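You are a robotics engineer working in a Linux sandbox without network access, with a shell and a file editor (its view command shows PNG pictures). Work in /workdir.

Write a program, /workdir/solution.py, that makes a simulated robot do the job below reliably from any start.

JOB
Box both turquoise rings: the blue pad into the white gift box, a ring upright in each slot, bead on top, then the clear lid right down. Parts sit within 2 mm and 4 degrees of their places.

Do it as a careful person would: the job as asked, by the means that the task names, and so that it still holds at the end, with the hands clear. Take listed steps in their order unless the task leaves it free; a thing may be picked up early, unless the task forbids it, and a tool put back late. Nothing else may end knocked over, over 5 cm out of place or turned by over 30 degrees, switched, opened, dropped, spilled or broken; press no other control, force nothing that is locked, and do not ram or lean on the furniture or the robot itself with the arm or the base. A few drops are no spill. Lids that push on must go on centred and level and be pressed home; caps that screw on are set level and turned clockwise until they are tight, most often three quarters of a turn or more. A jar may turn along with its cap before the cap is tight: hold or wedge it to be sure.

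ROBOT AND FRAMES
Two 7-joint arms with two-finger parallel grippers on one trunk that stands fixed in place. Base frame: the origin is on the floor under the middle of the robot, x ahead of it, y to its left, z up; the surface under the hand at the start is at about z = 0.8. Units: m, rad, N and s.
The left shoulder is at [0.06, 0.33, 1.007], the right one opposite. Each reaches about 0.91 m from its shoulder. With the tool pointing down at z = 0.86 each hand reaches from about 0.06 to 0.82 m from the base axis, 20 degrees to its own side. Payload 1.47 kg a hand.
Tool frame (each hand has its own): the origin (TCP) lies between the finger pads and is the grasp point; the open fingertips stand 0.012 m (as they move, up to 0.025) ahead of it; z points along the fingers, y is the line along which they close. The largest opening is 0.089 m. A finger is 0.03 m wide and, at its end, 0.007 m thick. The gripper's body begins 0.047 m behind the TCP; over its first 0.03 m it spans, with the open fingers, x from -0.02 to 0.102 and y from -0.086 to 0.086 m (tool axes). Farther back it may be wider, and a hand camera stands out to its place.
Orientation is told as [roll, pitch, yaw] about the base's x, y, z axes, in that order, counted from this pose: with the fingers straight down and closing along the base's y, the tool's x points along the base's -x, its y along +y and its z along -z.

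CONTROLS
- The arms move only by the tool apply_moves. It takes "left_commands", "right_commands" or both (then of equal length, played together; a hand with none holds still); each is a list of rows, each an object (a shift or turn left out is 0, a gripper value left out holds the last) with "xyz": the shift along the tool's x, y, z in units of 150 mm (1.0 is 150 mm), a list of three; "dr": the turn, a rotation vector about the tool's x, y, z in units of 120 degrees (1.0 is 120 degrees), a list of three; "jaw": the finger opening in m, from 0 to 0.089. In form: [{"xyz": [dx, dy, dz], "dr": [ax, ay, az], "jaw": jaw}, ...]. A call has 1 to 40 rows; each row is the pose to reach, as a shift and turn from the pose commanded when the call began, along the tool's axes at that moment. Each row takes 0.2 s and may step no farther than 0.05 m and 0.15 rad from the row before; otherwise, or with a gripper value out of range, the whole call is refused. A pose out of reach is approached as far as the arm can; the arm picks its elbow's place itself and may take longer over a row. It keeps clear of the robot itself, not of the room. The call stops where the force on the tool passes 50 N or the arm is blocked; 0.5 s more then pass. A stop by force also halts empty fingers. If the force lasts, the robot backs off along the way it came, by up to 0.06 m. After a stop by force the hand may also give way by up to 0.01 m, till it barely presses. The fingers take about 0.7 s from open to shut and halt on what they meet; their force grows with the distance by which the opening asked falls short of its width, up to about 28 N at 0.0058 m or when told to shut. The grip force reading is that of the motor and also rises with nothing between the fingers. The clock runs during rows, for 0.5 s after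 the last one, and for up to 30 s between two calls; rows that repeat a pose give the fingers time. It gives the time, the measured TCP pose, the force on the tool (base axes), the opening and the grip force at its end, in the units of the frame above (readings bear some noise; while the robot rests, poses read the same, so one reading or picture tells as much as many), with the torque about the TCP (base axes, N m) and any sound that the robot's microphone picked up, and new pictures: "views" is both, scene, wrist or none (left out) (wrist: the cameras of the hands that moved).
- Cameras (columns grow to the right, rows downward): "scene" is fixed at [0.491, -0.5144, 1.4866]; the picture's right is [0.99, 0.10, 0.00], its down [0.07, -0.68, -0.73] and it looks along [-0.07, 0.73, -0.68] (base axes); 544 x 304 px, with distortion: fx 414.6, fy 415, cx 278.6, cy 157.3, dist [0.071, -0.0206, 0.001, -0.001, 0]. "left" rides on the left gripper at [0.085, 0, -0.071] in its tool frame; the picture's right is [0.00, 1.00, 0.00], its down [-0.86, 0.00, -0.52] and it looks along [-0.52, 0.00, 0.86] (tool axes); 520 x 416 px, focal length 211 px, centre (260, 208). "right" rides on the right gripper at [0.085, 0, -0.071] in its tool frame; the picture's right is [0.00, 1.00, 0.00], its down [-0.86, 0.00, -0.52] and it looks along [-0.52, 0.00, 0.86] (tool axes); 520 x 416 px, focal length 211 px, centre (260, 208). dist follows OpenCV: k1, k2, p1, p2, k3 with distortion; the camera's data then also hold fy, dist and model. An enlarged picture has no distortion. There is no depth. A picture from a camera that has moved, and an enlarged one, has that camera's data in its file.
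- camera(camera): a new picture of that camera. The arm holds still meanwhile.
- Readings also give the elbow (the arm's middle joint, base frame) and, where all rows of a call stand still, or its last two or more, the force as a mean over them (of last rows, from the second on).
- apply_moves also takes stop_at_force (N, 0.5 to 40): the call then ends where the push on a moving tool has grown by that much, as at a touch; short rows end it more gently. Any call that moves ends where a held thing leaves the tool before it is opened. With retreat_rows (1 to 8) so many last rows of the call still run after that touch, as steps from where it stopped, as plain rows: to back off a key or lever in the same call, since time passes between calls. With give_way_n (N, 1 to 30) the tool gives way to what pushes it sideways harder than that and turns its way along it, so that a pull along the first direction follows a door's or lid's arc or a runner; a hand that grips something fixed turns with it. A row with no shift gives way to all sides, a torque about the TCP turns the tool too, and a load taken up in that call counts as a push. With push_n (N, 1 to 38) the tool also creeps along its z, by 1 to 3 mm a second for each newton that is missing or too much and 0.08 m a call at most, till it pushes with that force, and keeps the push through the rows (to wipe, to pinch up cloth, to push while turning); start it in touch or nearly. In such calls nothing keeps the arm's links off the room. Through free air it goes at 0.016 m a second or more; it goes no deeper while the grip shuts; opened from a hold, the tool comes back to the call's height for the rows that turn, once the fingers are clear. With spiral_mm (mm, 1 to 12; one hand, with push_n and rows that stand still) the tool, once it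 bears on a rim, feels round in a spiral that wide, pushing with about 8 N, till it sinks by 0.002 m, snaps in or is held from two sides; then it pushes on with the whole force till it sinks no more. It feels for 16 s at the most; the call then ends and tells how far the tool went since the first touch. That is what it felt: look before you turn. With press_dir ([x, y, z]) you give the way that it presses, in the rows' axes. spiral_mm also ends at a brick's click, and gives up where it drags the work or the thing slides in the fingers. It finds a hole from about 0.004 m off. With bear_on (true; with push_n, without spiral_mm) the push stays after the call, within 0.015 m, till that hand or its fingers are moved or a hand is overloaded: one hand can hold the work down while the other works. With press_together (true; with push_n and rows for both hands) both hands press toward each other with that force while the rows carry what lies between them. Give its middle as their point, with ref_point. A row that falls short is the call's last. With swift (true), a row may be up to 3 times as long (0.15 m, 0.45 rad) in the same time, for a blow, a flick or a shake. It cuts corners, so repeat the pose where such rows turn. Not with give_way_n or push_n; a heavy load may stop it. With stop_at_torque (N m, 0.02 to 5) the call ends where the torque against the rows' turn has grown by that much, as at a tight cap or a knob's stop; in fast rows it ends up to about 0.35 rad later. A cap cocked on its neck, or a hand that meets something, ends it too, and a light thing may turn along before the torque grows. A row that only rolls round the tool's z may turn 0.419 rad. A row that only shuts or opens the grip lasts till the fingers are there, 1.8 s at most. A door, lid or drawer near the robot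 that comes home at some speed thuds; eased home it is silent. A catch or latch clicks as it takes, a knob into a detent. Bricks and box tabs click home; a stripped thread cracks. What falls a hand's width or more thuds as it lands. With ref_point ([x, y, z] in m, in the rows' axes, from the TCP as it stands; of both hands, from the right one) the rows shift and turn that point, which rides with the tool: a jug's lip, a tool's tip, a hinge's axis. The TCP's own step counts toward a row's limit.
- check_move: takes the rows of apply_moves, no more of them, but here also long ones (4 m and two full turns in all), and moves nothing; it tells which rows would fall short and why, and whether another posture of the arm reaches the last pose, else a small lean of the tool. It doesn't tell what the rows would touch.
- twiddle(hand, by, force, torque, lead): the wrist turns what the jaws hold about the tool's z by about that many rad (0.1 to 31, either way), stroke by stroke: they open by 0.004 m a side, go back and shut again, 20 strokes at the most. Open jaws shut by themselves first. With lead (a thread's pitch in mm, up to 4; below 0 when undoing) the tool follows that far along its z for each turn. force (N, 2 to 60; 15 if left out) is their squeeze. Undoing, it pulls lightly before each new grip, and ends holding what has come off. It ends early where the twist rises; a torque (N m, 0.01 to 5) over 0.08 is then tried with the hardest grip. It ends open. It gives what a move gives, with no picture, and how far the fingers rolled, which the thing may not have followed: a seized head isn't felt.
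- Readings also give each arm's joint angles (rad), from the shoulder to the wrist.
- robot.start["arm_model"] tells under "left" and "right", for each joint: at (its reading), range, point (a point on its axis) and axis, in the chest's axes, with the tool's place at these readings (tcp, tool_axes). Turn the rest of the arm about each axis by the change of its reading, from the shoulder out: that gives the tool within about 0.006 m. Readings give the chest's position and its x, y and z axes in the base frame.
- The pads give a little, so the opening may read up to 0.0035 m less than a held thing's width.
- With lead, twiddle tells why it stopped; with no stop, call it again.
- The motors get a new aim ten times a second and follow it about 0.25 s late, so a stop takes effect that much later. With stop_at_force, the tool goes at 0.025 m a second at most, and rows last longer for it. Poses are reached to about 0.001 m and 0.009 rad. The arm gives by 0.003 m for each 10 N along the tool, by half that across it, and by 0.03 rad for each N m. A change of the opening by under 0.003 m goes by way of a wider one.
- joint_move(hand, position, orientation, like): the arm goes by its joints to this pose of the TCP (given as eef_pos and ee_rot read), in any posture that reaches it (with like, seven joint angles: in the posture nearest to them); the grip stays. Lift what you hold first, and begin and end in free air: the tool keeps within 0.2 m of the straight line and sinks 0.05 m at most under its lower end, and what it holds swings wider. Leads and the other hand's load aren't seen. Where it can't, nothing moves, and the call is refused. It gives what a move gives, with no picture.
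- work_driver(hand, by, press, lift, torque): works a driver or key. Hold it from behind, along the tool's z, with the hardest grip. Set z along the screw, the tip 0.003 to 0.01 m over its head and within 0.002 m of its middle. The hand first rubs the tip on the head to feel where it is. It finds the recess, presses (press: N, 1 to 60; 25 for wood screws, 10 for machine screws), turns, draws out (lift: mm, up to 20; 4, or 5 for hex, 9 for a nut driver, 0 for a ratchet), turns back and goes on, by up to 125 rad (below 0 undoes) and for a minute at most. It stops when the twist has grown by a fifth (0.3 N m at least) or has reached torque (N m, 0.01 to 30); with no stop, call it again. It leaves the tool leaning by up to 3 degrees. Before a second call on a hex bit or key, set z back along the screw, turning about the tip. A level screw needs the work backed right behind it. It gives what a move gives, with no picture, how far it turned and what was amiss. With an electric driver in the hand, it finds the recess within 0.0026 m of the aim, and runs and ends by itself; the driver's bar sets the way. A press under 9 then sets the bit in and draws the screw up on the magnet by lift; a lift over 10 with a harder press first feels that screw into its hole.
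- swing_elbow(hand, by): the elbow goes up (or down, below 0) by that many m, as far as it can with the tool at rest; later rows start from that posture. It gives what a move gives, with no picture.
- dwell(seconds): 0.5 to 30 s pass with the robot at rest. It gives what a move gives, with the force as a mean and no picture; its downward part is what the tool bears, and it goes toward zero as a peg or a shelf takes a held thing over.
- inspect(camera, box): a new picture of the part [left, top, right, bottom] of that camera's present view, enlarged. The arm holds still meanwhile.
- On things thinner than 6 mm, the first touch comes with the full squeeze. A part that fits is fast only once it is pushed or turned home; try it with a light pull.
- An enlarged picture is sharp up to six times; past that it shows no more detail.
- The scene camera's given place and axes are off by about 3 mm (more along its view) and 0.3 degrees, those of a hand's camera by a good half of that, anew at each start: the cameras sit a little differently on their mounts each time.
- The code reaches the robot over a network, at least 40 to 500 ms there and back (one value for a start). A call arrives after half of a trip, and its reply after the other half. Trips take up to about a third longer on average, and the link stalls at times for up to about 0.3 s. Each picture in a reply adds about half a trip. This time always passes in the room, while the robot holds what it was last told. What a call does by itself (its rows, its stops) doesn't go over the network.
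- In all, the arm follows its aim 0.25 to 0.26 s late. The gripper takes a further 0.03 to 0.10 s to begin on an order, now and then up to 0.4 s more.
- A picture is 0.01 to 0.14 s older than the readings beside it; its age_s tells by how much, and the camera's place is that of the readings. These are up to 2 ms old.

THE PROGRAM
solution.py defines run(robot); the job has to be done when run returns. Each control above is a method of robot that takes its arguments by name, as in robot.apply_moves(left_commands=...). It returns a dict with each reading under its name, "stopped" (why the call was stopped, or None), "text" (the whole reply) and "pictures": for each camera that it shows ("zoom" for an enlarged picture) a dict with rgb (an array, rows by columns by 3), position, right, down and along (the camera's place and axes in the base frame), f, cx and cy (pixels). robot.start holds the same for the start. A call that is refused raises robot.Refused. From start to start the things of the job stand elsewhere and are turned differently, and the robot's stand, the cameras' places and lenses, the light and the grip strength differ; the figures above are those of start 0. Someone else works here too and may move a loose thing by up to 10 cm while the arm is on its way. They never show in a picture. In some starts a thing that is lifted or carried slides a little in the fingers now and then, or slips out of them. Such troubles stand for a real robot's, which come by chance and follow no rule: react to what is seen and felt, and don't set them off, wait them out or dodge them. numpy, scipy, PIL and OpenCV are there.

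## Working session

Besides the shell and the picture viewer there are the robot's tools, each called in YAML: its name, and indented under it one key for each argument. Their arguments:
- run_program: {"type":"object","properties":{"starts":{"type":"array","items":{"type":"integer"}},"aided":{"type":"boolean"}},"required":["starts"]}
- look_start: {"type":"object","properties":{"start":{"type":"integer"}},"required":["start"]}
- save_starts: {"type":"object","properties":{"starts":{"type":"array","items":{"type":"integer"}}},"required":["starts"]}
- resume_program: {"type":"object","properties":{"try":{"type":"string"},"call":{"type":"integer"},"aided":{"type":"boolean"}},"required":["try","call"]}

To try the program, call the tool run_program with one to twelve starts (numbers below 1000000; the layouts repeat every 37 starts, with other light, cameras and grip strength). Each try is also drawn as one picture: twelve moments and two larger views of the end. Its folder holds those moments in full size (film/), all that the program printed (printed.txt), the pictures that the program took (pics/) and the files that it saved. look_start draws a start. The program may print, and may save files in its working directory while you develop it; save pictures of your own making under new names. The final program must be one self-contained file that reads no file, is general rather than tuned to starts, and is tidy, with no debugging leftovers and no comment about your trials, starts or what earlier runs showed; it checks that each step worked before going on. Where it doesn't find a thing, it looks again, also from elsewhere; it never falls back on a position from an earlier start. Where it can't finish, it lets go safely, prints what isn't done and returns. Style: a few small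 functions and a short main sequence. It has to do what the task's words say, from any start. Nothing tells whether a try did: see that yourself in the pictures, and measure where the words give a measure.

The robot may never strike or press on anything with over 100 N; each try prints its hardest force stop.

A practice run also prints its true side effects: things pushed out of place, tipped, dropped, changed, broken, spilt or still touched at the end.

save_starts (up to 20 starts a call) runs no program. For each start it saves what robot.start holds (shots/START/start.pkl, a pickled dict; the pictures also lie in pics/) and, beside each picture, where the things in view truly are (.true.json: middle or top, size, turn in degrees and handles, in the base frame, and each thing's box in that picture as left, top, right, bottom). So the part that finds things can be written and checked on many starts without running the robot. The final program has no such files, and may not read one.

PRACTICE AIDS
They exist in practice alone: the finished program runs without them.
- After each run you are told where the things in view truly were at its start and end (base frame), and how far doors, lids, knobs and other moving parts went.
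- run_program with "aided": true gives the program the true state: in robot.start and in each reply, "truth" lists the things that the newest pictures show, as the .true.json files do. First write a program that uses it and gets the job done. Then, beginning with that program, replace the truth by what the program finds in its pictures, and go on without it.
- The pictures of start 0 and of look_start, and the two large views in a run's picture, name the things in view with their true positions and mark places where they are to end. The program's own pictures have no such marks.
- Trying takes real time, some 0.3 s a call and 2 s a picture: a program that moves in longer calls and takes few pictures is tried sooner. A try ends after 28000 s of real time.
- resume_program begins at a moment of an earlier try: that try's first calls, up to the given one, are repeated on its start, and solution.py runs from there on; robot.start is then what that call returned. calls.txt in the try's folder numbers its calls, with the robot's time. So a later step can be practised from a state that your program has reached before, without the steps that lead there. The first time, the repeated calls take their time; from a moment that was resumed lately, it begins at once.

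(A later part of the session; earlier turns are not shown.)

```bash
cd /workdir && cat build.sh && wc -l src/*.py && cat src/a_geom.py src/b_vision.py
```

```text
#!/bin/sh
cd /workdir
if [ "$1" = final ]; then cat src/*.py > solution.py
elif [ "$1" = sab ]; then (cat src/*.py dev/dbg.py dev/trace.py | sed 's/for _ in range(24):/for _ in range(50):/'; echo "SAB=dict($2); SEED=${3:-0}"; cat dev/sab.py) > solution.py
else cat src/*.py dev/dbg.py dev/trace.py > solution.py; fi
python3 -m py_compile solution.py && wc -l solution.py
  255 src/a_geom.py
  399 src/b_vision.py
  194 src/c_arm.py
  190 src/d_bench.py
  229 src/e_plan.py
  231 src/f_steps.py
 1498 total
"""Box two rings: the pad into the gift box, a ring into each slot, the lid on top.

Lengths are in mm and angles in degrees; a pose is a 4 x 4 matrix in the base frame.
Every part is found by fitting its outline to pictures from the hand cameras.
"""
from collections import Counter, namedtuple
from functools import cache
from heapq import heapify, heappop, heappush
from itertools import product

import cv2
import numpy as np
from numpy.linalg import inv, norm
from scipy.spatial.transform import Rotation

TABLE = 800.0


class Trouble(Exception):
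    """A step did not work out; it can be tried again after a new look."""


# ---------------------------------------------------------------- poses

def shift(x=0.0, y=0.0, z=0.0):
    pose = np.eye(4)
    pose[:3, 3] = x, y, z
    return pose


def turn(x=0.0, y=0.0, z=0.0):
    """The turn by a rotation vector."""
    pose = np.eye(4)
    pose[:3, :3] = Rotation.from_rotvec([x, y, z], degrees=True).as_matrix()
    return pose


def turn_of(pose):
    return Rotation.from_matrix(pose[:3, :3]).as_rotvec(degrees=True)


def moved(pose, points):
    return np.asarray(points, float) @ pose[:3, :3].T + pose[:3, 3]


def unit(vectors):
    return vectors / np.maximum(norm(vectors, axis=-1, keepdims=True), 1e-9)


def heading(pose):
    return np.degrees(np.arctan2(pose[1, 0], pose[0, 0]))


def tilt(pose):
    return np.degrees(np.arccos(np.clip(pose[2, 2], -1, 1)))


def levelled(pose):
    return shift(*pose[:3, 3]) @ turn(z=heading(pose))


def gap(a, b):
    """Distance and angle between two poses."""
    step = inv(a) @ b
    return norm(step[:3, 3]), norm(turn_of(step))


# ---------------------------------------------------------------- shapes

def cuboid(x, y, z):
    """Lowest and highest corner, from three ranges; a number stands for plus and minus."""
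    return np.array([(-r, r) if np.isscalar(r) else sorted(r) for r in (x, y, z)], float).T


def corners(solid):
    return np.array(list(product(*solid.T)))


def walls(inner, outer, top):
    ranges = [(inner, outer), (-inner, -outer)]
    return ([cuboid(r, outer, (0, top)) for r in ranges]
            + [cuboid(outer, r, (0, top)) for r in ranges])


def rectangle(x, y, z, y0=0.0):
    ends = [(x, y0 + y, z), (-x, y0 + y, z), (-x, y0 - y, z), (x, y0 - y, z)]
    return list(zip(ends, ends[1:] + ends[:1]))


def wireframe(x, y, top):
    posts = [((a, b, 0), (a, b, top)) for a in (x, -x) for b in (y, -y)]
    return rectangle(x, y, 0) + rectangle(x, y, top) + posts


def surface(solids, spacing=4.0):
    """Points spread over the faces of solids."""
    points = []
    for solid in solids:
        grid = np.array(list(product(*(np.linspace(low, high, int((high - low) / spacing) + 2)
                                       for low, high in solid.T))))
        points.append(grid[((grid == solid[0]) | (grid == solid[1])).any(1)])
    return np.vstack(points)


def along_lines(lines, spacing):
    """Evenly spaced points on line segments, and the lines' directions there."""
    points, directions = [], []
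    for start, end in np.array(lines, float):
        count = max(2, round(norm(end - start) / spacing))
        points += list(start + np.outer((np.arange(count) + 1) / (count + 1), end - start))
        directions += [unit(end - start)] * count
    return np.array(points), np.array(directions)


def hidden(points, eye, solids):
    """Which points cannot be seen from the eye because a solid is in between."""
    covered = np.zeros(len(points), bool)
    rays = eye - points + 1e-9
    for low, high in solids:
        a, b = (low + 0.2 - points) / rays, (high - 0.2 - points) / rays
        enter, leave = np.minimum(a, b).max(1), np.maximum(a, b).min(1)
        covered |= (enter < leave) & (leave > 0) & (enter < 1)
    return covered


class Block:
    """A part with straight edges; its origin is the middle of its foot.

    It looks the same after a turn by `period`. A part that is carried may also stand `raised`
    above the table, in the box.
    """

    def __init__(self, solids, lines, cue, period, raised=None, clear=False):
        self.solids, self.cue, self.period = solids, cue, period
        self.raised, self.clear = raised, clear
        self.points, self.directions = along_lines(lines, 3.0)
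        self.corners = np.vstack([corners(solid) for solid in solids])
        self.half, self.height = self.corners.max(0)[:2], self.corners[:, 2].max()
        self.middle = np.array([0, 0, self.height / 2])
        self.radius = norm(self.corners - self.middle, axis=1).max()
        self.skin = surface([cuboid(*self.half + 0.3, (0, self.height + 0.3))])
        self.rims = along_lines(wireframe(*self.half, self.height), self.radius / 4)[0] - self.middle
        self.outward = np.sign(self.rims) * np.isclose(abs(self.rims), abs(self.rims).max(0))

    def turned_like(self, pose, other):
        """Of the poses that look like this one, the one turned least from another."""
        alike = [pose @ turn(z=yaw) for yaw in range(0, 360, self.period)]
        return min(alike, key=lambda pose: gap(pose, other)[1])

    def outline(self, eye, view):
        """Edge points and directions seen from the eye, by the colour cue that shows them."""
        seen = ~hidden(self.points, eye, self.solids)
        return [("colour", self.points[seen], self.directions[seen])]


def support(normals, half, power):
    """The points of a rounded cushion at which it has these outward normals."""
    dual = power / (power - 1)
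    size = np.abs(normals * half) + 1e-9
    scale = (size ** dual).sum(-1, keepdims=True) ** (1 / power)
    return half * np.sign(normals) * size ** (dual - 1) / scale


class Ring:
    """The origin is the middle of the band, y goes through the hole, z points at the bead."""

    band_radius, wire = 9.2, 0.95
    bead, bead_half, bead_power = np.array([0, 0, 12.8]), np.array([7.45, 5.5, 2.6]), 2.8
    solids = [cuboid(9.8, 1.5, 9.8), cuboid(7.5, 5.5, (9.8, 16))]
    skin = surface(solids)
    middle, radius, clear = np.array([0, 0, 3.0]), 15.0, False

    def band(self, count):
        """Points on the middle line of the band, its directions and its half section there.

        The band is a coil of wire, three turns wide at the foot and four toward the bead.
        """
        angle = np.linspace(-140, 140, count)
        fourth = np.sign(angle) * (abs(angle) > 85)
        sin, cos = np.sin(np.radians(angle)), np.cos(np.radians(angle))
        line = -np.c_[self.band_radius * sin, self.wire * (fourth / 2 - angle / 360),
                      self.band_radius * cos]
        half = self.wire * np.c_[np.full(count, 0.6), (3 + abs(fourth)) / 2]
        return line, np.c_[-cos, np.zeros(count), sin], half

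    def outline(self, eye, view):
        sight = unit(eye - self.bead)
        first = unit(np.cross(sight, [0.3, 0.5, 0.8]))
        angle = np.linspace(0, 2 * np.pi, 40, endpoint=False)[:, None]
        normals = np.cos(angle) * first + np.sin(angle) * np.cross(sight, first)
        bead = self.bead + support(normals, self.bead_half, self.bead_power)
        line, directions, half = self.band(36)
        across = unit(np.cross(directions, eye - line))
        section = support(np.c_[(across * unit(line)).sum(1), across[:, 1]], half, 3.0)
        edge = section[:, :1] * unit(line) + section[:, 1:] * [0, 1, 0]
        band, directions = np.vstack([line + edge, line - edge]), np.vstack([directions] * 2)
        if abs(sight[1]) < 0.5:    # seen edge-on, the band shows its ends too
            end = unit(np.cross([0, 1, 0], eye)) * (self.band_radius + self.wire / 2)
            ends = [side * end + (0, y, 0) for side in (1, -1) for y in np.linspace(-1, 1, 5)]
            band, directions = np.vstack([band, ends]), np.vstack([directions, [(0, 1, 0)] * 10])
        seen = ~hidden(band, eye, [cuboid(7.8, 5.8, (9.5, 15.5))])
        return [("turquoise", bead, np.cross(sight, normals)),
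                ("colour", band[seen], directions[seen])]


def fingertip(opening):
    """How far the fingertips stand ahead of the TCP; the fingers swing on links."""
    return np.sqrt(55.0 ** 2 - (opening / 2 - 9.0) ** 2) - 29.9


def finger_solids(opening):
    tip, solids = fingertip(opening), []
    for side in (1, -1):
        face = side * opening / 2
        solids += [cuboid(15.5, (face, face + 7 * side), (tip - 40, tip)),
                   cuboid(15.5, (face, face + 14 * side), (tip - 60, tip - 15))]
    return solids


class Fingers:
    """The outline of a hand's own fingers, by which its camera is calibrated."""

    clear = False

    def outline(self, eye, view):
        tip, lines = fingertip(view.opening) - 0.9, []
        for side in (1, -1):
            face, plate, back = side * (view.opening / 2 + np.array([0, 2.5, 6.93]))
            lines += [((15.85, plate, tip - 1.1), (15.85, back, tip - 1.1)),
                      ((15.85, back, tip - 1.1), (15.85, back, tip - 13)),
                      ((-14.45, face, tip - 4), (-14.45, face, tip - 33))]
            if view.opening > 40:
                lines += [((12, face, tip), (-12, face, tip))]
        return [("colour", *along_lines(lines, 1.0))]


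PAD_SLOT, HOLDER_SLOT = 10.45, 20.9    # from the part's middle, along its y
SLOT_DEPTH, BOX_FLOOR, BOX_SHOULDER, BOX_RIM = 11.0, 3.8, 11.8, 18.4


def slot_lines(y, top):
    return rectangle(10.55, 2.45, top, y) + rectangle(10.55, 2.45, top, -y)


PAD = Block([cuboid(22.2, 22.2, (0, 19.4))],
            wireframe(22.2, 22.2, 19.4) + slot_lines(PAD_SLOT, 19.4), "navy", 180, BOX_FLOOR)
HOLDER = Block([cuboid(18.8, 41.6, (0, 17.8))],
               wireframe(18.8, 41.6, 17.8) + slot_lines(HOLDER_SLOT, 17.8), "brown", 180)
BOX = Block([cuboid(28.8, 28.8, (0, BOX_FLOOR))] + walls(22.8, 28.8, BOX_SHOULDER)
            + walls(22.8, 25.4, BOX_RIM),
            wireframe(28.8, 28.8, BOX_SHOULDER) + rectangle(25.4, 25.4, BOX_RIM)
            + rectangle(22.8, 22.8, BOX_RIM), "blue", 90)
LID = Block([cuboid(28.8, 28.8, (0, 34.6))],
            wireframe(28.8, 28.8, 34.6), "haze", 90, BOX_SHOULDER, clear=True)
RING = Ring()


# ---------------------------------------------------------------- pictures and fits

def turquoise(rgb):
    red, green, blue = np.moveaxis(rgb, -1, 0)
    return (np.minimum(green, blue) - red) / (green + 20)


def blue(rgb):
    return np.log((rgb[..., 2] + 10) / (rgb[..., 0] + 10))


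def navy(rgb):
    shade = rgb[..., 1] / np.percentile(rgb[..., 1], 85)
    return np.clip(3 - 5 * shade, 0, 1) * np.clip(blue(rgb) + 0.2, 0, 0.4)


CUES = {
    "colour": lambda rgb: rgb,
    "turquoise": lambda rgb: 200 * np.clip(turquoise(rgb), -0.1, 0.3),
    "blue": blue,
    "navy": navy,
    "haze": lambda rgb: blue(rgb) + 0.1 * np.log(270 - rgb[..., 0]),
    "brown": lambda rgb: np.log((rgb[..., 0] + 10) / (rgb[..., 1] + 10)),
}


def sample(image, pixels):
    """The image's values at sub-pixel places, given as rows x columns x 2."""
    return cv2.remap(image, pixels.astype(np.float32), None, cv2.INTER_LINEAR,
                     borderMode=cv2.BORDER_REPLICATE)


class View:
    """A picture from a hand camera, with the poses of that camera and hand."""

    def __init__(self, picture, camera, tool, opening):
        self.rgb = cv2.GaussianBlur(picture["rgb"].astype(np.float32), (0, 0), 0.9)
        self.camera, self.tool, self.opening = camera, tool, opening
        self.eye, self.focal = camera[:3, 3], picture["f"]
        self.centre = np.array([picture["cx"], picture["cy"]]) - 0.5
        self.covers = [(tool, finger_solids(opening) + [cuboid(22, 50, (-130, -40))])]
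        self.cues = {}

    def cue(self, name):
        if name not in self.cues:
            self.cues[name] = CUES[name](self.rgb)
        return self.cues[name]

    def project(self, points):
        local = (points - self.eye) @ self.camera[:3, :3]
        return local[..., :2] / local[..., 2:] * self.focal + self.centre

    def ray(self, pixel):
        return unit(self.camera[:3, :3] @ np.r_[(pixel - self.centre) / self.focal, 1])

    def at_height(self, pixel, z):
        ray = self.ray(pixel)
        return self.eye + ray * (z - self.eye[2]) / ray[2]

    def scale(self, point):
        """Pixels per mm at a point."""
        return self.focal / ((point - self.eye) @ self.camera[:3, 2])

    def normals(self, points, directions):
        along = unit(self.project(points + 0.1 * directions) - self.project(points))
        return np.stack([-along[..., 1], along[..., 0]], -1)

    def shows(self, points, covers=(), clear=False):
        """Which points lie in the picture with nothing known in front, nor behind a clear part."""
        pixels = self.project(points)
        seen = ((pixels > 3) & (pixels < np.array(self.rgb.shape[1::-1]) - 4)).all(1)
        seen &= (points - self.eye) @ self.camera[:3, 2] > 0
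        points = 2 * points - self.eye if clear else points
        for pose, solids in covers:
            back = inv(pose)
            seen &= ~hidden(moved(back, points), moved(back, self.eye), solids)
        return seen

    def tint(self, shape, covers, width):
        """A block's colour cue, blurred by so many pixels; unknown where others show through."""
        cue = cv2.GaussianBlur(self.cue(shape.cue), (0, 0), 0.5 * width)
        for pose, solids in covers if shape.clear else ():
            points = moved(pose, np.vstack([corners(solid) for solid in solids]))
            if (self.scale(points) > 0).all():
                hull = cv2.convexHull(self.project(points).astype(np.int32))
                cv2.fillConvexPoly(cue, hull, np.nan)
        return cue

    def edges(self, cue, pixels, normals, reach):
        """Offsets along the normals to the best edges within reach, and their strengths."""
        steps = np.arange(-reach - 1, reach + 1.01, 0.5)
        line = pixels[:, None] + steps[:, None] * normals[:, None]
        aside = 2 * normals[:, None, ::-1] * [1, -1]
        profile = sum(np.atleast_3d(sample(self.cue(cue), line + k * aside)) for k in (-1, 0, 1))
        slope, steps = norm(profile[:, 2:] - profile[:, :-2], axis=2) / 3, steps[1:-1]
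        before, at, after = slope[:, :-2], slope[:, 1:-1], slope[:, 2:]
        peaks = at * (at >= before) * (at >= after)
        best = np.argmax(peaks * np.exp(-(steps[1:-1] / reach) ** 2), 1)
        before, at, after, peak = (a[np.arange(len(best)), best]
                                   for a in (before, at, after, peaks))
        fine = 0.25 * (before - after) / np.minimum(before - 2 * at + after, -1e-6)
< truncated lines 373-394 >
...s(cue, pixels, normals, max(2.0, reach * scale))
        by_shift = np.stack([((view.project(points + 0.01 * axis) - pixels) * normals).sum(1)
                             for axis in pose[:3, :3].T], 1) / (0.01 * scale)
        by_turn = np.radians(np.cross(local, by_shift))
        weights = np.clip(strengths / 3 - 0.3, 0, 1)
        glare = (sample(view.rgb, pixels[None])[0].min(1) > 248) & (weights <= 0.2)
        rows.append(np.c_[offsets / scale, weights, glare, by_shift, by_turn])
    return np.vstack(rows or [np.zeros((0, 9))])


def refine(shape, guess, views, spread, covers=(), reaches=(1.5, 1.0, 0.7, 0.5, 0.5)):
    """The pose near a guess that lays the outline on the pictures' edges.

    spread tells how far the guess may be off along and about its own x, y and z.
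    """
    pose, trust = guess, np.diag(0.3 / np.square(spread))
    for reach in np.repeat(reaches, 2):
        rows = np.vstack([edge_errors(shape, pose, view, list(covers), reach) for view in views])
        if len(rows) < 15:
            return Fit(guess, 0.0)
        (errors, weights, glare), slopes = rows[:, :3].T, rows[:, 3:]
        weighted = slopes.T * weights / (1 + (3 * errors / reach) ** 2)
        drift = inv(guess) @ pose
        pull = weighted @ errors - trust @ np.r_[drift[:3, 3], turn_of(drift)]
        step = np.linalg.solve(weighted @ slopes + trust, pull)
        pose = pose @ shift(*step[:3]) @ turn(*step[3:])
    on_edge = (weights > 0.2) & (np.abs(errors) < 0.35)
    return Fit(pose, np.average(on_edge, weights=1 - 0.6 * glare))


def silhouette(shape, pose, view):
    """Points round a block's outer contour in a view, and their directions."""
    points = moved(pose, shape.corners)
    hull = points[cv2.convexHull(view.project(points).astype(np.float32), returnPoints=False)[:, 0]]
    return along_lines(list(zip(hull, np.roll(hull, -1, 0))), 4.0)


def contrast(inside, outside):
    """How surely a colour cue rises across a contour, from -1 to 1."""
    rise = np.nan_to_num(inside - outside)
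    return rise / (np.abs(rise) + 0.08)


def scan(shape, view, guess, radius, covers=(), step=1.0):
    """The level pose near the guess at which a block's contour best shows its colour cue."""
    width = step * view.scale(guess[:3, 3])
    cue = view.tint(shape, covers, width)
    grid = np.arange(-radius, radius + 0.1, step)
    offsets = np.array(list(product(grid, grid, [0.0])))
    fits = [Fit(guess, -1.0)]
    for yaw in np.arange(0, 90 if np.ptp(shape.half) == 0 else 180, 3.0 * step):
        pose = levelled(guess) @ turn(z=yaw)
        points, directions = silhouette(shape, pose, view)
        seen = view.shows(points, view.covers + list(covers))
        if seen.mean() < 0.4:
            continue
        inward = width * view.normals(points[seen], directions[seen])
        pixels = view.project(points[seen] + offsets[:, None])
        scores = contrast(sample(cue, pixels + inward), sample(cue, pixels - inward)).mean(1)
        fits.append(Fit(shift(*offsets[scores.argmax()]) @ pose, scores.max()))
    return best(fits)


def search(shape, view, covers, centre, spread):
    """The likeliest poses of a block in the part of a view round a centre, best first."""
    x, y = np.meshgrid(np.arange(320, 850, 4.0), np.arange(-450, 451, 4.0))
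    grid = np.dstack([x, y, np.full_like(x, TABLE + shape.middle[2])])
    seen = view.shows(grid.reshape(-1, 3), view.covers + covers).reshape(x.shape)
    cue = sample(view.cue(shape.cue), view.project(grid))
    cue = np.where(seen, np.clip(cue - np.median(cue[seen]), 0, 0.4), 0).astype(np.float32)
    bump = cv2.GaussianBlur(cue, (0, 0), 3) - cv2.GaussianBlur(cue, (0, 0), 7)
    peaks = (bump == cv2.dilate(bump, np.ones((9, 9)))) & (bump > 0.01)
    peaks &= norm(grid - centre, axis=2) < spread
    spots = grid[peaks][np.argsort(-bump[peaks])[:20]]
    fits = [scan(shape, view, shift(*spot[:2], TABLE), 18, covers, step=3.0) for spot in spots]
    return [pose for pose, score in sorted(fits, key=lambda fit: -fit.quality) if score > 0.25]


def contour_scores(shape, middles, turns, view, cue, width):
    """How well a block's outer contour shows its colour cue, in each of many poses."""
    sight = (view.eye - middles[:, None]) @ turns - shape.rims
    on_contour = (sight * shape.outward > 0).sum(2) == 1
    sides = [(shape.rims + side * shape.outward) @ turns.transpose(0, 2, 1) + middles[:, None]
             for side in (-width, width)]
    scores = contrast(*(sample(cue, view.project(points)) for points in sides))
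    return np.average(scores, axis=1, weights=on_contour)


def tumbled(shape, guess, views, covers):
    """Likely poses of a block that lies anyhow near a guess: a crowd of poses climbs to them."""
    random, count = np.random.default_rng(0), 12000
    angles = random.uniform((0, -20, 0), (360, 110, 90), (count, 3)).clip(0, (360, 90, 90))
    angles[::2, 2] = 0    # most often it rests on a whole edge
    turns = Rotation.from_euler("ZYZ", angles, degrees=True).as_matrix()
    middles = moved(guess, shape.middle) + random.uniform(-30, 30, (count, 3))
    middles[:, 2] = TABLE - (turns[:, 2] @ shape.rims.T).min(1) + 40 * random.random(count) ** 3

    def scores(middles, turns):
        foot = middles[:, 2] + (turns[:, 2] @ shape.rims.T).min(1) - TABLE
        return -0.05 * abs(foot - foot.clip(-2, 40)) + sum(
            contour_scores(shape, middles, turns, *seen, width) for seen in zip(views, cues))

    for width, count in (4, 240), (3, 120), (2, 60), (1.3, 30), (0.8, 10):
        cues = [view.tint(shape, covers, width * view.scale(guess[:3, 3])) for view in views]
        kept = np.argsort(-scores(middles, turns))[:count]
        for _ in range(8):
            steps = random.normal(0, 0.7 * width, (8 * count, 6))
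            steps[:count] = 0
            middles = np.tile(middles[kept], (8, 1)) + steps[:, :3]
            turns = Rotation.from_rotvec(steps[:, 3:] / 30).as_matrix() @ np.tile(turns[kept], (8, 1, 1))
            kept = scores(middles, turns).reshape(8, -1).argmax(0) * count + np.arange(count)
        middles, turns = middles[kept], turns[kept]
    poses = np.tile(np.eye(4), (count, 1, 1))
    poses[:, :3, :3], poses[:, :3, 3] = turns, middles
    return list(poses @ shift(*-shape.middle))


def stands_out(shape, pose, view, covers):
    """How well a block's colour cue sets it off, over as much of its contour as can show."""
    points, directions = silhouette(shape, pose, view)
    inward = view.scale(pose[:3, 3]) * view.normals(points, directions)
    pixels = view.project(points) + np.array([inward, -inward])
    seen = view.shows(points, view.covers + covers, shape.clear)
    scores = contrast(*sample(view.cue(shape.cue), pixels))[seen]
    return scores.sum() / max(len(scores), 0.3 * len(points))


def refine_block(shape, guess, views, covers):
    """As refine, but a carried block must show its colour; the slots tell how a pad is turned."""
    if not shape.raised:
        return refine(shape, guess, views, (2, 2, 0.1, 0.1, 0.1, 3), covers)
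    fit = refine(shape, guess, views, (2, 2, 2, 2, 2, 3), covers)
    if shape is PAD:
        across = refine(shape, fit.pose @ turn(z=90), views, (2, 2, 2, 2, 2, 3), covers)
        fit = across if across.quality > fit.quality + 0.04 else fit
    colour = np.mean([stands_out(shape, fit.pose, view, covers) for view in views])
    return Fit(fit.pose, fit.quality * np.clip(colour / 0.4, 0, 1))


def top_haze(pose, views, covers):
    """How hazy the lid's top looks in this pose, where it is not in line with its open side."""
    top = moved(pose, surface([cuboid(24, 24, (LID.height, LID.height))]))
    covers = covers + [(pose, [cuboid(*LID.half, 1)])]
    hazes = np.hstack([sample(view.cue("haze"), view.project(top[None]))[0]
                       [view.shows(top, view.covers + covers, True)] for view in views])
    return np.median(hazes) if len(hazes) else np.nan


def right_way_up(shape, fit, views, covers):
    """A fit or the same upside down: a pad's top shows slots, and a lid's top is the hazier end."""
    flipped = fit.pose @ shift(z=shape.height) @ turn(x=180)
    if shape is LID:
        more = top_haze(flipped, views, covers) - top_haze(fit.pose, views, covers)
        wrong = more > 0 if np.isfinite(more) else tilt(flipped) < tilt(fit.pose)
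        return Fit(flipped, fit.quality) if wrong else fit
    return max(fit, refine_block(shape, flipped, views, covers), key=lambda fit: fit.quality
               + 0.12 * any(moved(inv(fit.pose), view.eye)[2] > PAD.height + 20 for view in views))


def fit_block(shape, guess, views, covers, anyhow=False):
    """A block's pose: standing within 15 mm of a guess, or lying anyhow within twice that."""
    feet = [TABLE + 0.3, TABLE + 0.3 + (shape.raised or 0)]
    if not shape.raised:
        feet, guess = feet[:1], shift(*guess[:2, 3], feet[0]) @ turn(z=heading(guess))
    fit = refine_block(shape, guess, views, covers)
    for foot in feet:
        if fit.quality < 0.9:
            level = scan(shape, views[-1], shift(z=foot - guess[2, 3]) @ guess, 15, covers).pose
            starts = [level] + [shift(*step, 0) @ level for step in product((-1.2, 1.2), repeat=2)]
            fit = best([fit] + [refine_block(shape, start, views, covers) for start in starts])
    if anyhow:
        starts = tumbled(shape, guess, views, covers) if fit.quality < 0.85 else []
        fit = best([fit] + [refine_block(shape, start, views, covers) for start in starts])
        fit = right_way_up(shape, fit, views, covers)
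    return Fit(shape.turned_like(fit.pose, guess), fit.quality)


def beads_in(view, height):
    """The contours of the turquoise patches that have a bead's size at about this height."""
    _, green, blue = np.moveaxis(view.rgb, -1, 0)
    mask = ((turquoise(view.rgb) > 0.1) & (green > 45) & (green > 0.75 * blue)).astype(np.uint8)
    wire = 1 + 2 * int(1.75 * view.focal / (view.eye[2] - height))    # a band may cross the bead
    mask = cv2.morphologyEx(mask, cv2.MORPH_CLOSE, np.ones((wire, wire)))
    contours, _ = cv2.findContours(mask, cv2.RETR_EXTERNAL, cv2.CHAIN_APPROX_NONE)
    hulls = [cv2.convexHull(contour)[:, 0].astype(np.float32) for contour in contours]
    sizes = [(cv2.contourArea(hull) + len(hull)) / view.scale(view.at_height(hull[0], height)) ** 2
             for hull in hulls]
    return [hull for hull, size in zip(hulls, sizes) if 25 < size < 300 and len(hull) > 2]


def middle_of(contour):
    moments = cv2.moments(contour)
    return np.array([moments["m10"], moments["m01"]]) / moments["m00"]


def meeting_point(views, pixels):
    """The point nearest to the rays through these pixels, and its largest miss."""
    sides = [np.eye(3) - np.outer(view.ray(pixel), view.ray(pixel))
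             for view, pixel in zip(views, pixels)]
    point = np.linalg.solve(sum(sides), sum(side @ view.eye for side, view in zip(sides, views)))
    return point, max(norm(side @ (point - view.eye)) for side, view in zip(sides, views))


def ring_turns(slants, step=7.0):
    """Evenly spread orientations of a ring within a range of slants from upright."""
    angles = [(around, slant, spin - around)
              for slant in np.arange(*slants, step)
              for around in np.linspace(0, 360, 1 + int(360 / step * np.sin(np.radians(slant))),
                                        endpoint=False)
              for spin in np.arange(0, 180, step)]
    return Rotation.from_euler("ZYZ", angles, degrees=True).as_matrix()


def ring_scores(view, contour, bead, turns):
    """How well each orientation about the bead explains the band's lines and the bead's shape."""
    scale = view.scale(bead)
    dx, dy = (cv2.Sobel(view.rgb, cv2.CV_32F, *order) / 8 for order in ((1, 0), (0, 1)))
    grain = np.dstack([(dx * dx - dy * dy).sum(2), 2 * (dx * dy).sum(2)])
    grain = grain / (norm(grain, axis=2, keepdims=True) + 25)
    grain = cv2.GaussianBlur(grain, (0, 0), 0.7 * scale)
    cv2.fillConvexPoly(grain, contour.astype(np.int32), (0, 0))
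    line, directions, _ = RING.band(20)
    points = bead + (line - RING.bead) @ turns.transpose(0, 2, 1)
    x, y = np.moveaxis(view.normals(points, directions @ turns.transpose(0, 2, 1)), -1, 0)
    band = (sample(grain, view.project(points)) * np.stack([x * x - y * y, 2 * x * y], -1)).sum(2)
    sight, misfit = unit(bead - view.eye), 0.0
    rim = np.array([view.ray(pixel) for pixel in contour]) * norm(bead - view.eye)
    for angle in np.radians(np.arange(0, 180, 30)):
        across = unit(np.cross(sight, view.camera[:3, :2] @ [np.cos(angle), np.sin(angle)]))
        local = across @ turns
        width = 2 * (support(local, RING.bead_half, RING.bead_power) * local).sum(1)
        misfit = misfit + np.abs(width - np.ptp(rim @ across)) / 6
    return band.mean(1) - 0.12 * misfit


def locate_bead(views, near, taken):
    """The bead nearest to a point, apart from those taken, and its contours in two views."""
    finds = []
    for contours in product(*(beads_in(view, near[2]) for view in views)):
        bead, miss = meeting_point(views, [middle_of(contour) for contour in contours])
        if miss < 2 and TABLE < bead[2] < TABLE + 65 and all(norm(bead - t) > 8 for t in taken):
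            finds.append((bead, contours))
    return min(finds, key=lambda find: norm(find[0] - near), default=(None, None))


def at_rest(fit, views, covers):
    """The ring set exactly as it rests by itself on a level face, if the pictures agree."""
    for up in (0, 0, 1), (0, 0.988, 0.156), (0, -0.988, 0.156), (0, 0, -1):
        swing = np.degrees(np.cross(up, fit.pose[2, :3]))
        if fit.pose[2, :3] @ up > 0 and norm(swing) < 25:
            guess = fit.pose @ shift(*RING.bead) @ turn(*swing) @ shift(*-RING.bead)
            rested = refine(RING, guess, views, (1, 1, 1, *0.05 + 3 * np.round(np.abs(up))), covers)
            if rested.quality > fit.quality - 0.08:
                return rested
    return fit


def fit_ring(views, near, taken, covers):
    """A ring's whole pose from views of it from two sides."""
    bead, contours = locate_bead(views, near, taken)
    if bead is None:
        return Fit(None, 0.0)
    fits = []
    for slants, count in ((0, 106), 5), ((131, 181), 2):
        turns = ring_turns(slants)
        sink = RING.bead[2] * turns[:, 2, 2] + RING.band_radius * norm(turns[:, 2, ::2], axis=1)
        turns = turns[bead[2] - sink > TABLE - 4]
        scores = sum(ring_scores(view, contour, bead, turns) for view, contour in zip(views, contours))
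        for _ in range(count):
            guess = shift(*bead)
            guess[:3, :3] = turns[scores.argmax()]
            fits.append(refine(RING, guess @ shift(*-RING.bead), views, (2, 2, 2, 6, 6, 6), covers))
            alike = (turns[:, :, 2] @ guess[:3, 2] > 0.98) & (abs(turns[:, :, 0] @ guess[:3, 0]) > 0.97)
            scores = np.where(alike, -np.inf, scores)
    return at_rest(best(fits), views, covers)
```

```bash
cd /workdir && cat src/c_arm.py src/d_bench.py
```

```text
# ---------------------------------------------------------------- the arms

DOWN = np.diag([-1.0, 1.0, -1.0, 1.0])    # the tool with its fingers straight down
WIDE = 88.0                               # finger opening that clears the camera's view
CLEAR = TABLE + 46                        # no part that stands by itself is as high as this
STRETCH = 625.0                           # the farthest that a wrist gets from its shoulder
BODY = np.vstack([corners(solid) for solid in (
    cuboid(20, 75, (-47, -80)), cuboid(40, 65, (-80, -260)),
    cuboid((-52, -20), 18, (-78, -122)), cuboid((68, 100), 16, (-62, -100)))])


def lowest(pose, points):
    """The height of the lowest of these points, in a pose or a stack of them."""
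    return (pose[..., 2, :3] @ points.T).min(-1) + pose[..., 2, 3]


def finger_corners(opening):
    return np.vstack([corners(solid) for solid in finger_solids(opening)])


# A part in the fingers: its pose in the tool frame, its width, and the pose it was taken from.
Load = namedtuple("Load", "part held width origin")


class Arm:
    """One arm with its gripper and camera; skyline() is the height from which it moves freely."""

    def __init__(self, robot, side, skyline):
        self.robot, self.side, self.sign = robot, side, 1 if side == "left" else -1
        self.skyline = skyline
        self.shoulder = 1000 * np.array(robot.start["chest position"]) + [60, 330 * self.sign, 0]
        self.rest = shift(360, 300 * self.sign, TABLE + 250) @ turn(z=20 * self.sign) @ DOWN
        self.read(robot.start)
        self.aim, self.lens = self.pose, robot.start["pictures"][side]
        camera = shift(*1000 * np.array(self.lens["position"]))
        axes = np.array([self.lens[axis] for axis in ("right", "down", "along")]).T
        camera[:3, :3] = Rotation.from_matrix(axes).as_matrix()
        self.mount, self.calibrated = inv(self.pose) @ camera, False
        self.load = None

    def read(self, reply):
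        pose = shift(*1000 * np.array(reply[self.side + "_eef_pos"]))
        pose[:3, :3] = Rotation.from_euler("xyz", reply[self.side + "_ee_rot"]).as_matrix()
        self.pose, self.opening = pose @ DOWN, 1000 * reply[self.side + "_opening"]

    def bearing(self, place):
        return np.degrees(np.arctan2(*(place - self.shoulder).T[1::-1]))

    def twist(self, pose):
        """How far the wrist is turned from the arm's direction, in a pose or a stack of them."""
        yaw = np.arctan2(-pose[..., 1, 0] - pose[..., 0, 1], pose[..., 1, 1] - pose[..., 0, 0])
        return (self.sign * (np.degrees(yaw) - self.bearing(pose[..., :3, 3])) + 40) % 360 - 40

    def stretch(self, pose):
        """The distance from the shoulder to the wrist, in a pose or a stack of them."""
        axis = pose[..., :3, 2]
        flange = pose[..., :3, 3] - 247 * axis - self.shoulder
        across = flange - (flange * axis).sum(-1, keepdims=True) * axis
        return norm(flange - 76 * unit(across), axis=-1)

    def facing(self, place, twist):
        """A pose at a place with this twist, leaning outward as far as the reach demands."""
        ahead = shift(*place) @ turn(z=self.bearing(np.array(place)))
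        poses = [ahead @ turn(y=-lean) @ turn(z=self.sign * twist) @ DOWN for lean in range(0, 36, 5)]
        return next((pose for pose in poses if self.stretch(pose) < STRETCH - 20), poses[-1])

    def path(self, start, goal, step, swing=7.5):
        """Poses along a straight line, turning the way that the wrist's range allows."""
        ends = []
        for pose in (start, goal):
            yaw = self.bearing(pose[:3, 3]) + self.sign * self.twist(pose)
            ends.append(np.r_[pose[:3, 3], yaw, turn_of(turn(z=-yaw) @ pose @ DOWN)])
        way = ends[1] - ends[0]
        count = max(norm(way[:3]) / step, (abs(way[3]) + norm(way[4:])) / swing)
        return [shift(*at[:3]) @ turn(z=at[3]) @ turn(*at[4:]) @ DOWN
                for at in np.linspace(*ends, int(count) + 2)[1:]]

    def commands(self, poses, **more):
        steps = [inv(self.aim) @ pose for pose in poses]
        return {self.side + "_commands": [
            dict(xyz=(step[:3, 3] / 150).tolist(), dr=(turn_of(step) / 120).tolist(), **more)
            for step in steps]}

    def reaches(self, poses):
        """Whether the robot expects to get through these poses in their order."""
        rows = [row for start, goal in zip([self.aim] + poses, poses)
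                for row in self.path(start, goal, 300, 60)]
        return "fall short" not in self.robot.check_move(**self.commands(rows))["text"]

    def play(self, poses, jaw=None, **options):
        """Run through poses in one call; tells if it was "stopped" or fell "short", or None."""
        more = {} if jaw is None else {"jaw": float(np.clip(jaw, 0, WIDE)) / 1000}
        reply = self.robot.apply_moves(**self.commands(poses, **more), **options)
        self.read(reply)
        end = "stopped" if reply["stopped"] else "short" if "out of reach" in reply["text"] else None
        self.aim = self.pose if end else poses[-1]
        return end

    def follow(self, poses, jaw=None):
        """Run through poses in free air; tells whether the hand came to rest at the last."""
        poses = poses + poses[-1:] * 2
        for first in range(0, len(poses), 20):
            end = self.play(poses[first:first + 20], jaw)
            if end == "stopped":
                raise Trouble(f"the {self.side} hand met something or lost its load")
            if end:
                break
        miss = inv(poses[-1]) @ self.pose
        there = norm(miss[:3, 3]) < 2.5 and norm(turn_of(miss)) < 1.5
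        share = 0.3 if there and not end else 1.0
        self.aim = poses[-1] @ shift(*share * miss[:3, 3]) @ turn(*share * turn_of(miss))
        return there

    def raise_elbow(self):
        """With the elbow on top, the joints stay far from their ends."""
        self.read(self.robot.swing_elbow(hand=self.side, by=0.3))

    def approach(self, goal, jaw=None, step=35.0):
        """Go straight to a goal, or as near to it as the arm gets."""
        for _ in range(3):
            if self.follow(self.path(self.aim, goal, step), jaw):
                return
            self.raise_elbow()

    def move(self, goal, jaw=None, step=35.0):
        self.approach(goal, jaw, step)
        if gap(self.pose, goal)[0] > 6 or gap(self.pose, goal)[1] > 4:
            raise Trouble(f"the {self.side} hand did not get where it was sent")

    def above(self, pose):
        """The pose raised until the hand and its load clear everything on the bench."""
        points = [BODY, finger_corners(20)]
        if self.load:
            points.append(moved(self.load.held, self.load.part.shape.skin))
        return shift(z=max(0, self.skyline() - lowest(pose, np.vstack(points)))) @ pose

    def travel(self, goal, jaw=None):
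        """Rise, cross the bench and stop over a goal."""
        if self.above(self.aim)[2, 3] > self.aim[2, 3] + 2:
            self.move(self.above(self.aim), step=10)
        goal = self.above(goal)
        self.raise_elbow()
        there = self.follow([self.above(pose) for pose in self.path(self.aim, goal, 30)], jaw)
        self.raise_elbow()
        if not there:
            self.approach(goal, jaw)

    def settle(self, goal, tolerance):
        """Get the measured pose onto the goal; the arm ignores small steps, so it hops."""
        for attempt in range(10):
            miss = norm((goal - self.pose)[:3, 3] * [1, 1, 0.4])
            if miss < tolerance + 0.03 * attempt and gap(goal, self.pose)[1] < 0.7:
                return
            self.follow([shift(z=2.5) @ goal, goal])

    def feel(self, goal, force=3.0, step=1.0):
        """Go toward a goal until something pushes back; tells how far above it that was."""
        poses = self.path(self.aim, goal, max(step, gap(self.aim, goal)[0] / 37))
        ended = self.play(poses + [goal], stop_at_force=force)
        return self.pose[2, 3] - goal[2, 3] if ended else 0.0

    def grip(self, jaw):
        self.play([self.aim] * 3, jaw)

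    def holds(self, width):
        return -3.8 < self.opening - width < 2

    def look(self, point=None, radius=None):
        """The camera's whole view, or an enlarged one of a ball round a point."""
        camera = self.pose @ self.mount
        if point is None:
            picture = self.robot.camera(camera=self.side)["pictures"][self.side]
            return View(picture, camera, self.pose, self.opening)
        whole, size = View(self.lens, camera, self.pose, 0), np.array(self.lens["rgb"].shape[1::-1])
        half = size * np.clip(1.1 * radius * whole.scale(point) / size[1], 1 / 12, 0.5)
        corner = np.clip(whole.project(point) - half, 0, size - 2 * half)
        box = np.r_[corner.astype(int), corner.astype(int) + (2 * half).astype(int)].tolist()
        picture = self.robot.inspect(camera=self.side, box=box)["pictures"]["zoom"]
        return View(picture, camera, self.pose, self.opening)

    def calibrate(self):
        """Find where the camera really sits, from the outline of the hand's own fingers."""
        views = []
        for jaw in (20, 75):
            self.grip(jaw)
            view = self.look(moved(self.pose, [0, 0, 8]), 21 + 0.44 * jaw)
            view.covers = []
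            views.append(view)
        pose, quality = refine(Fingers(), self.pose, views, (4, 4, 4, 0.15, 0.15, 0.15),
                               reaches=(7, 5, 3, 1.5, 0.7, 0.5))
        if quality > 0.8:
            self.mount, self.calibrated = inv(pose) @ self.pose @ self.mount, True


# ---------------------------------------------------------------- where things are

VANTAGES = [(510, 110, 25), (620, 110, 20), (560, 20, 120), (570, 100, 200)]    # x, |y|, twist
GOOD = 0.6    # the least quality of a fit that is believed


class Part:
    def __init__(self, name, shape):
        self.name, self.shape = name, shape
        self.pose = None       # None while it is lost
        self.sure = False      # measured from close by, and not disturbed since
        self.fell = None       # where a block left the fingers; it may lie anyhow until placed
        self.placed = False    # last seen in the place that the job has for it

    @property
    def middle(self):
        return moved(self.pose, self.shape.middle)

    def near(self, other, distance):
        known = self.pose is not None and other.pose is not None
        return known and norm((self.middle - other.middle)[:2]) < distance


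class Bench:
    """The two arms and what is known of the parts."""

    def __init__(self, robot):
        self.arms = [Arm(robot, side, self.skyline) for side in ("right", "left")]
        self.pad, self.holder = Part("pad", PAD), Part("ring holder", HOLDER)
        self.box, self.lid = Part("box", BOX), Part("lid", LID)
        self.rings = [Part("first ring", RING), Part("second ring", RING)]
        self.parts = [self.pad, self.holder, self.box, self.lid] + self.rings

    def others(self, part):
        return [other for other in self.parts if other is not part and other.pose is not None]

    def covers(self, part):
        """The solids that may hide a part's edges, or be taken for those of a clear one."""
        margin = np.array([[-2], [2]]) * part.shape.clear
        return [(other.pose, [solid + margin for solid in other.shape.solids])
                for other in self.others(part) if not other.shape.clear]

    def skyline(self):
        """A height above all parts on the bench; one that fell may lie on top of the others."""
        loads = [arm.load.part for arm in self.arms if arm.load]
        tops = [moved(part.pose, part.shape.skin)[:, 2].max() + 4 for part in self.others(None)
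                if part not in loads]
        unsure = any(part.fell is not None and not part.sure for part in set(self.parts) - set(loads))
        return max([CLEAR + 34 * unsure] + tops)

    def centre(self):
        return np.mean([part.middle for part in self.others(None)] + [(560, 0, TABLE)], axis=0)

    def beads(self, but=None):
        return [moved(ring.pose, RING.bead) for ring in self.others(but) if ring.shape is RING]

    def use(self, arm):
        """Make room for an arm and see that its camera is calibrated."""
        other = self.arms[arm is self.arms[0]]
        if gap(other.pose, other.rest)[0] > 10:
            other.travel(other.rest, WIDE)
        for x, y, twist in VANTAGES:
            if not arm.calibrated:
                arm.travel(arm.facing((x, arm.sign * y, TABLE + 220), twist))
                arm.calibrate()
        return arm

    def close_views(self, part, radius):
        """Views of a part from one side after another, the least hidden first."""
        point = part.middle
        arm = self.use(min(self.arms, key=lambda arm: norm(point - arm.shoulder)
                           + 0.3 * min(norm(point - arm.pose[:3, 3]), 200)))
        solids = [(other.pose, other.shape.solids) for other in self.others(part)]
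        skin = moved(part.pose, part.shape.skin)

        def drawback(pose):
            eye = (pose @ arm.mount)[:3, 3]
            unseen = np.any([hidden(moved(inv(at), skin), moved(inv(at), eye), solid)
                             for at, solid in solids] + [skin[:, 2] < 0], axis=0).mean()
            near = sum(gap(pose, done)[1] < 60 for done in used)
            return unseen + near + abs(arm.twist(pose) - arm.twist(arm.pose)) / 1000

        height = max(CLEAR, point[2] + 25) + 30
        poses, used = [arm.facing((*point[:2], height), twist) for twist in range(20, 291, 45)], []
        while len(used) < 5:
            used.append(poses.pop(int(np.argmin([drawback(pose) for pose in poses]))))
            arm.travel(used[-1], WIDE)
            yield arm.look(point, radius)

    def examine(self, part):
        """Measure a part, and the one that it may sit in, from close by."""
        host, fell = self.pad if part.shape is RING else self.box, part.fell is not None
        hosted = part is not host and part.near(host, 25)
        views, fit = [], Fit(None, 0.0)
        for view in self.close_views(part, max(part.shape.radius + 8 + 25 * fell, 38 if hosted else 28)):
            views.append(view)
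            if len(views) < 2:
                continue
            if hosted and len(views) == 2:
                self.refit(host, views)
            covers = self.covers(part)
            if part.shape is RING:
                fit = best([fit] + [fit_ring([other, view], part.middle, self.beads(part), covers)
                                    for other in views[:-1]])
            else:
                anyhow = fell or hosted and len(views) > 2 and fit.quality < GOOD
                fit = best([fit, fit_block(part.shape, part.pose, views[-2:], covers, anyhow)])
            if fit.quality > 0.75 or len(views) > 2 and not 0.35 < fit.quality < GOOD:
                break
        part.sure = fit.quality > GOOD
        part.pose = fit.pose if part.sure else None

    def refit(self, part, views):
        """Correct a block's pose by these views; tells if it was still about there."""
        fit = fit_block(part.shape, part.pose, views, self.covers(part))
        if fit.quality > GOOD:
            part.pose = fit.pose
        return fit.quality > GOOD

    def seek_block(self, part, arm, view):
        """Look for a block in a wide view and check the likely places in enlarged ones."""
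        covers, shape, fit = self.covers(part), part.shape, Fit(None, 0.0)
        guesses = search(shape, view, covers, self.centre(), SPREAD)[:6]
        if shape is LID and self.box.pose is not None:
            guesses.append(self.box.pose @ shift(z=BOX_SHOULDER))
        for guess in guesses:
            if fit.quality < 0.85:
                zoom = arm.look(moved(guess, shape.middle), shape.radius + 15)
                fit = best([fit, fit_block(shape, guess, [zoom], covers)])
        return fit.pose if fit.quality > GOOD + 0.1 else None

    def seek_fallen(self, part, view):
        """Look closely at the likely places round the one where a block fell, and at the box."""
        guesses = search(part.shape, view, self.covers(part), part.fell, SPREAD / 2)[:2]
        if self.box.pose is not None:
            guesses.append(self.box.pose @ shift(z=BOX_SHOULDER))
        for guess in guesses:
            if part.pose is None:
                part.pose = guess
                self.examine(part)

    def seek_rings(self, arm, view):
        """Look for beads in a wide view, and in enlarged parts of it if too few show there."""
        centre = self.centre()
        tiles = [np.array([x, y, TABLE]) for x in (440, 580, 720) for y in (-240, -80, 80, 240)]
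        missing, spots = [ring for ring in self.rings if ring.pose is None], []
        for tile in [None] + sorted(tiles, key=lambda tile: norm(tile - centre)):
            if len(spots) < len(missing) and (tile is None or view.shows(tile[None])[0]):
                spots += self.new_beads(view if tile is None else arm.look(tile, 85), spots)
        for spot in sorted(spots, key=lambda spot: norm(spot - centre)):
            for ring in [ring for ring in missing if ring.pose is None][:1]:
                ring.pose = shift(*spot - RING.bead)
                self.examine(ring)

    def new_beads(self, view, spots):
        """Where a view shows bead-like patches near the other parts, apart from the known ones."""
        found = [view.at_height(middle_of(hull), TABLE + 20) for hull in beads_in(view, TABLE + 20)]
        return [spot for spot in found if norm(spot - self.centre()) < SPREAD and 320 < spot[0] < 830
                and all(norm(np.cross(bead - view.eye, unit(spot - view.eye))) > 9
                        for bead in self.beads() + spots)]

    def survey(self, first=0):
        """Search for every lost part, from one vantage after another."""
        for (x, y, twist), arm in product(VANTAGES[first:] + VANTAGES[:first], self.arms):
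            if all(part.pose is not None for part in self.parts):
                return
            self.use(arm).travel(arm.facing((x, arm.sign * y, TABLE + 220), twist), WIDE)
            view = arm.look()
            for part in self.parts:
                if part.pose is None and part.shape is not RING:
                    part.pose = self.seek_block(part, arm, view)
            self.seek_rings(arm, view)
            for part in self.parts:
                if part.pose is None and part.fell is not None:
                    self.seek_fallen(part, view)

    def find(self, part):
        """Make sure of a part's pose: look closely where it was seen, else search for it."""
        for vantage in (0, 0, 1, 2):
            if part.pose is None:
                self.survey(vantage)
            if part.pose is None:
                break
            if not part.sure:
                self.examine(part)
            if part.sure:
                return
        raise Trouble(f"the {part.name} cannot be found")
```

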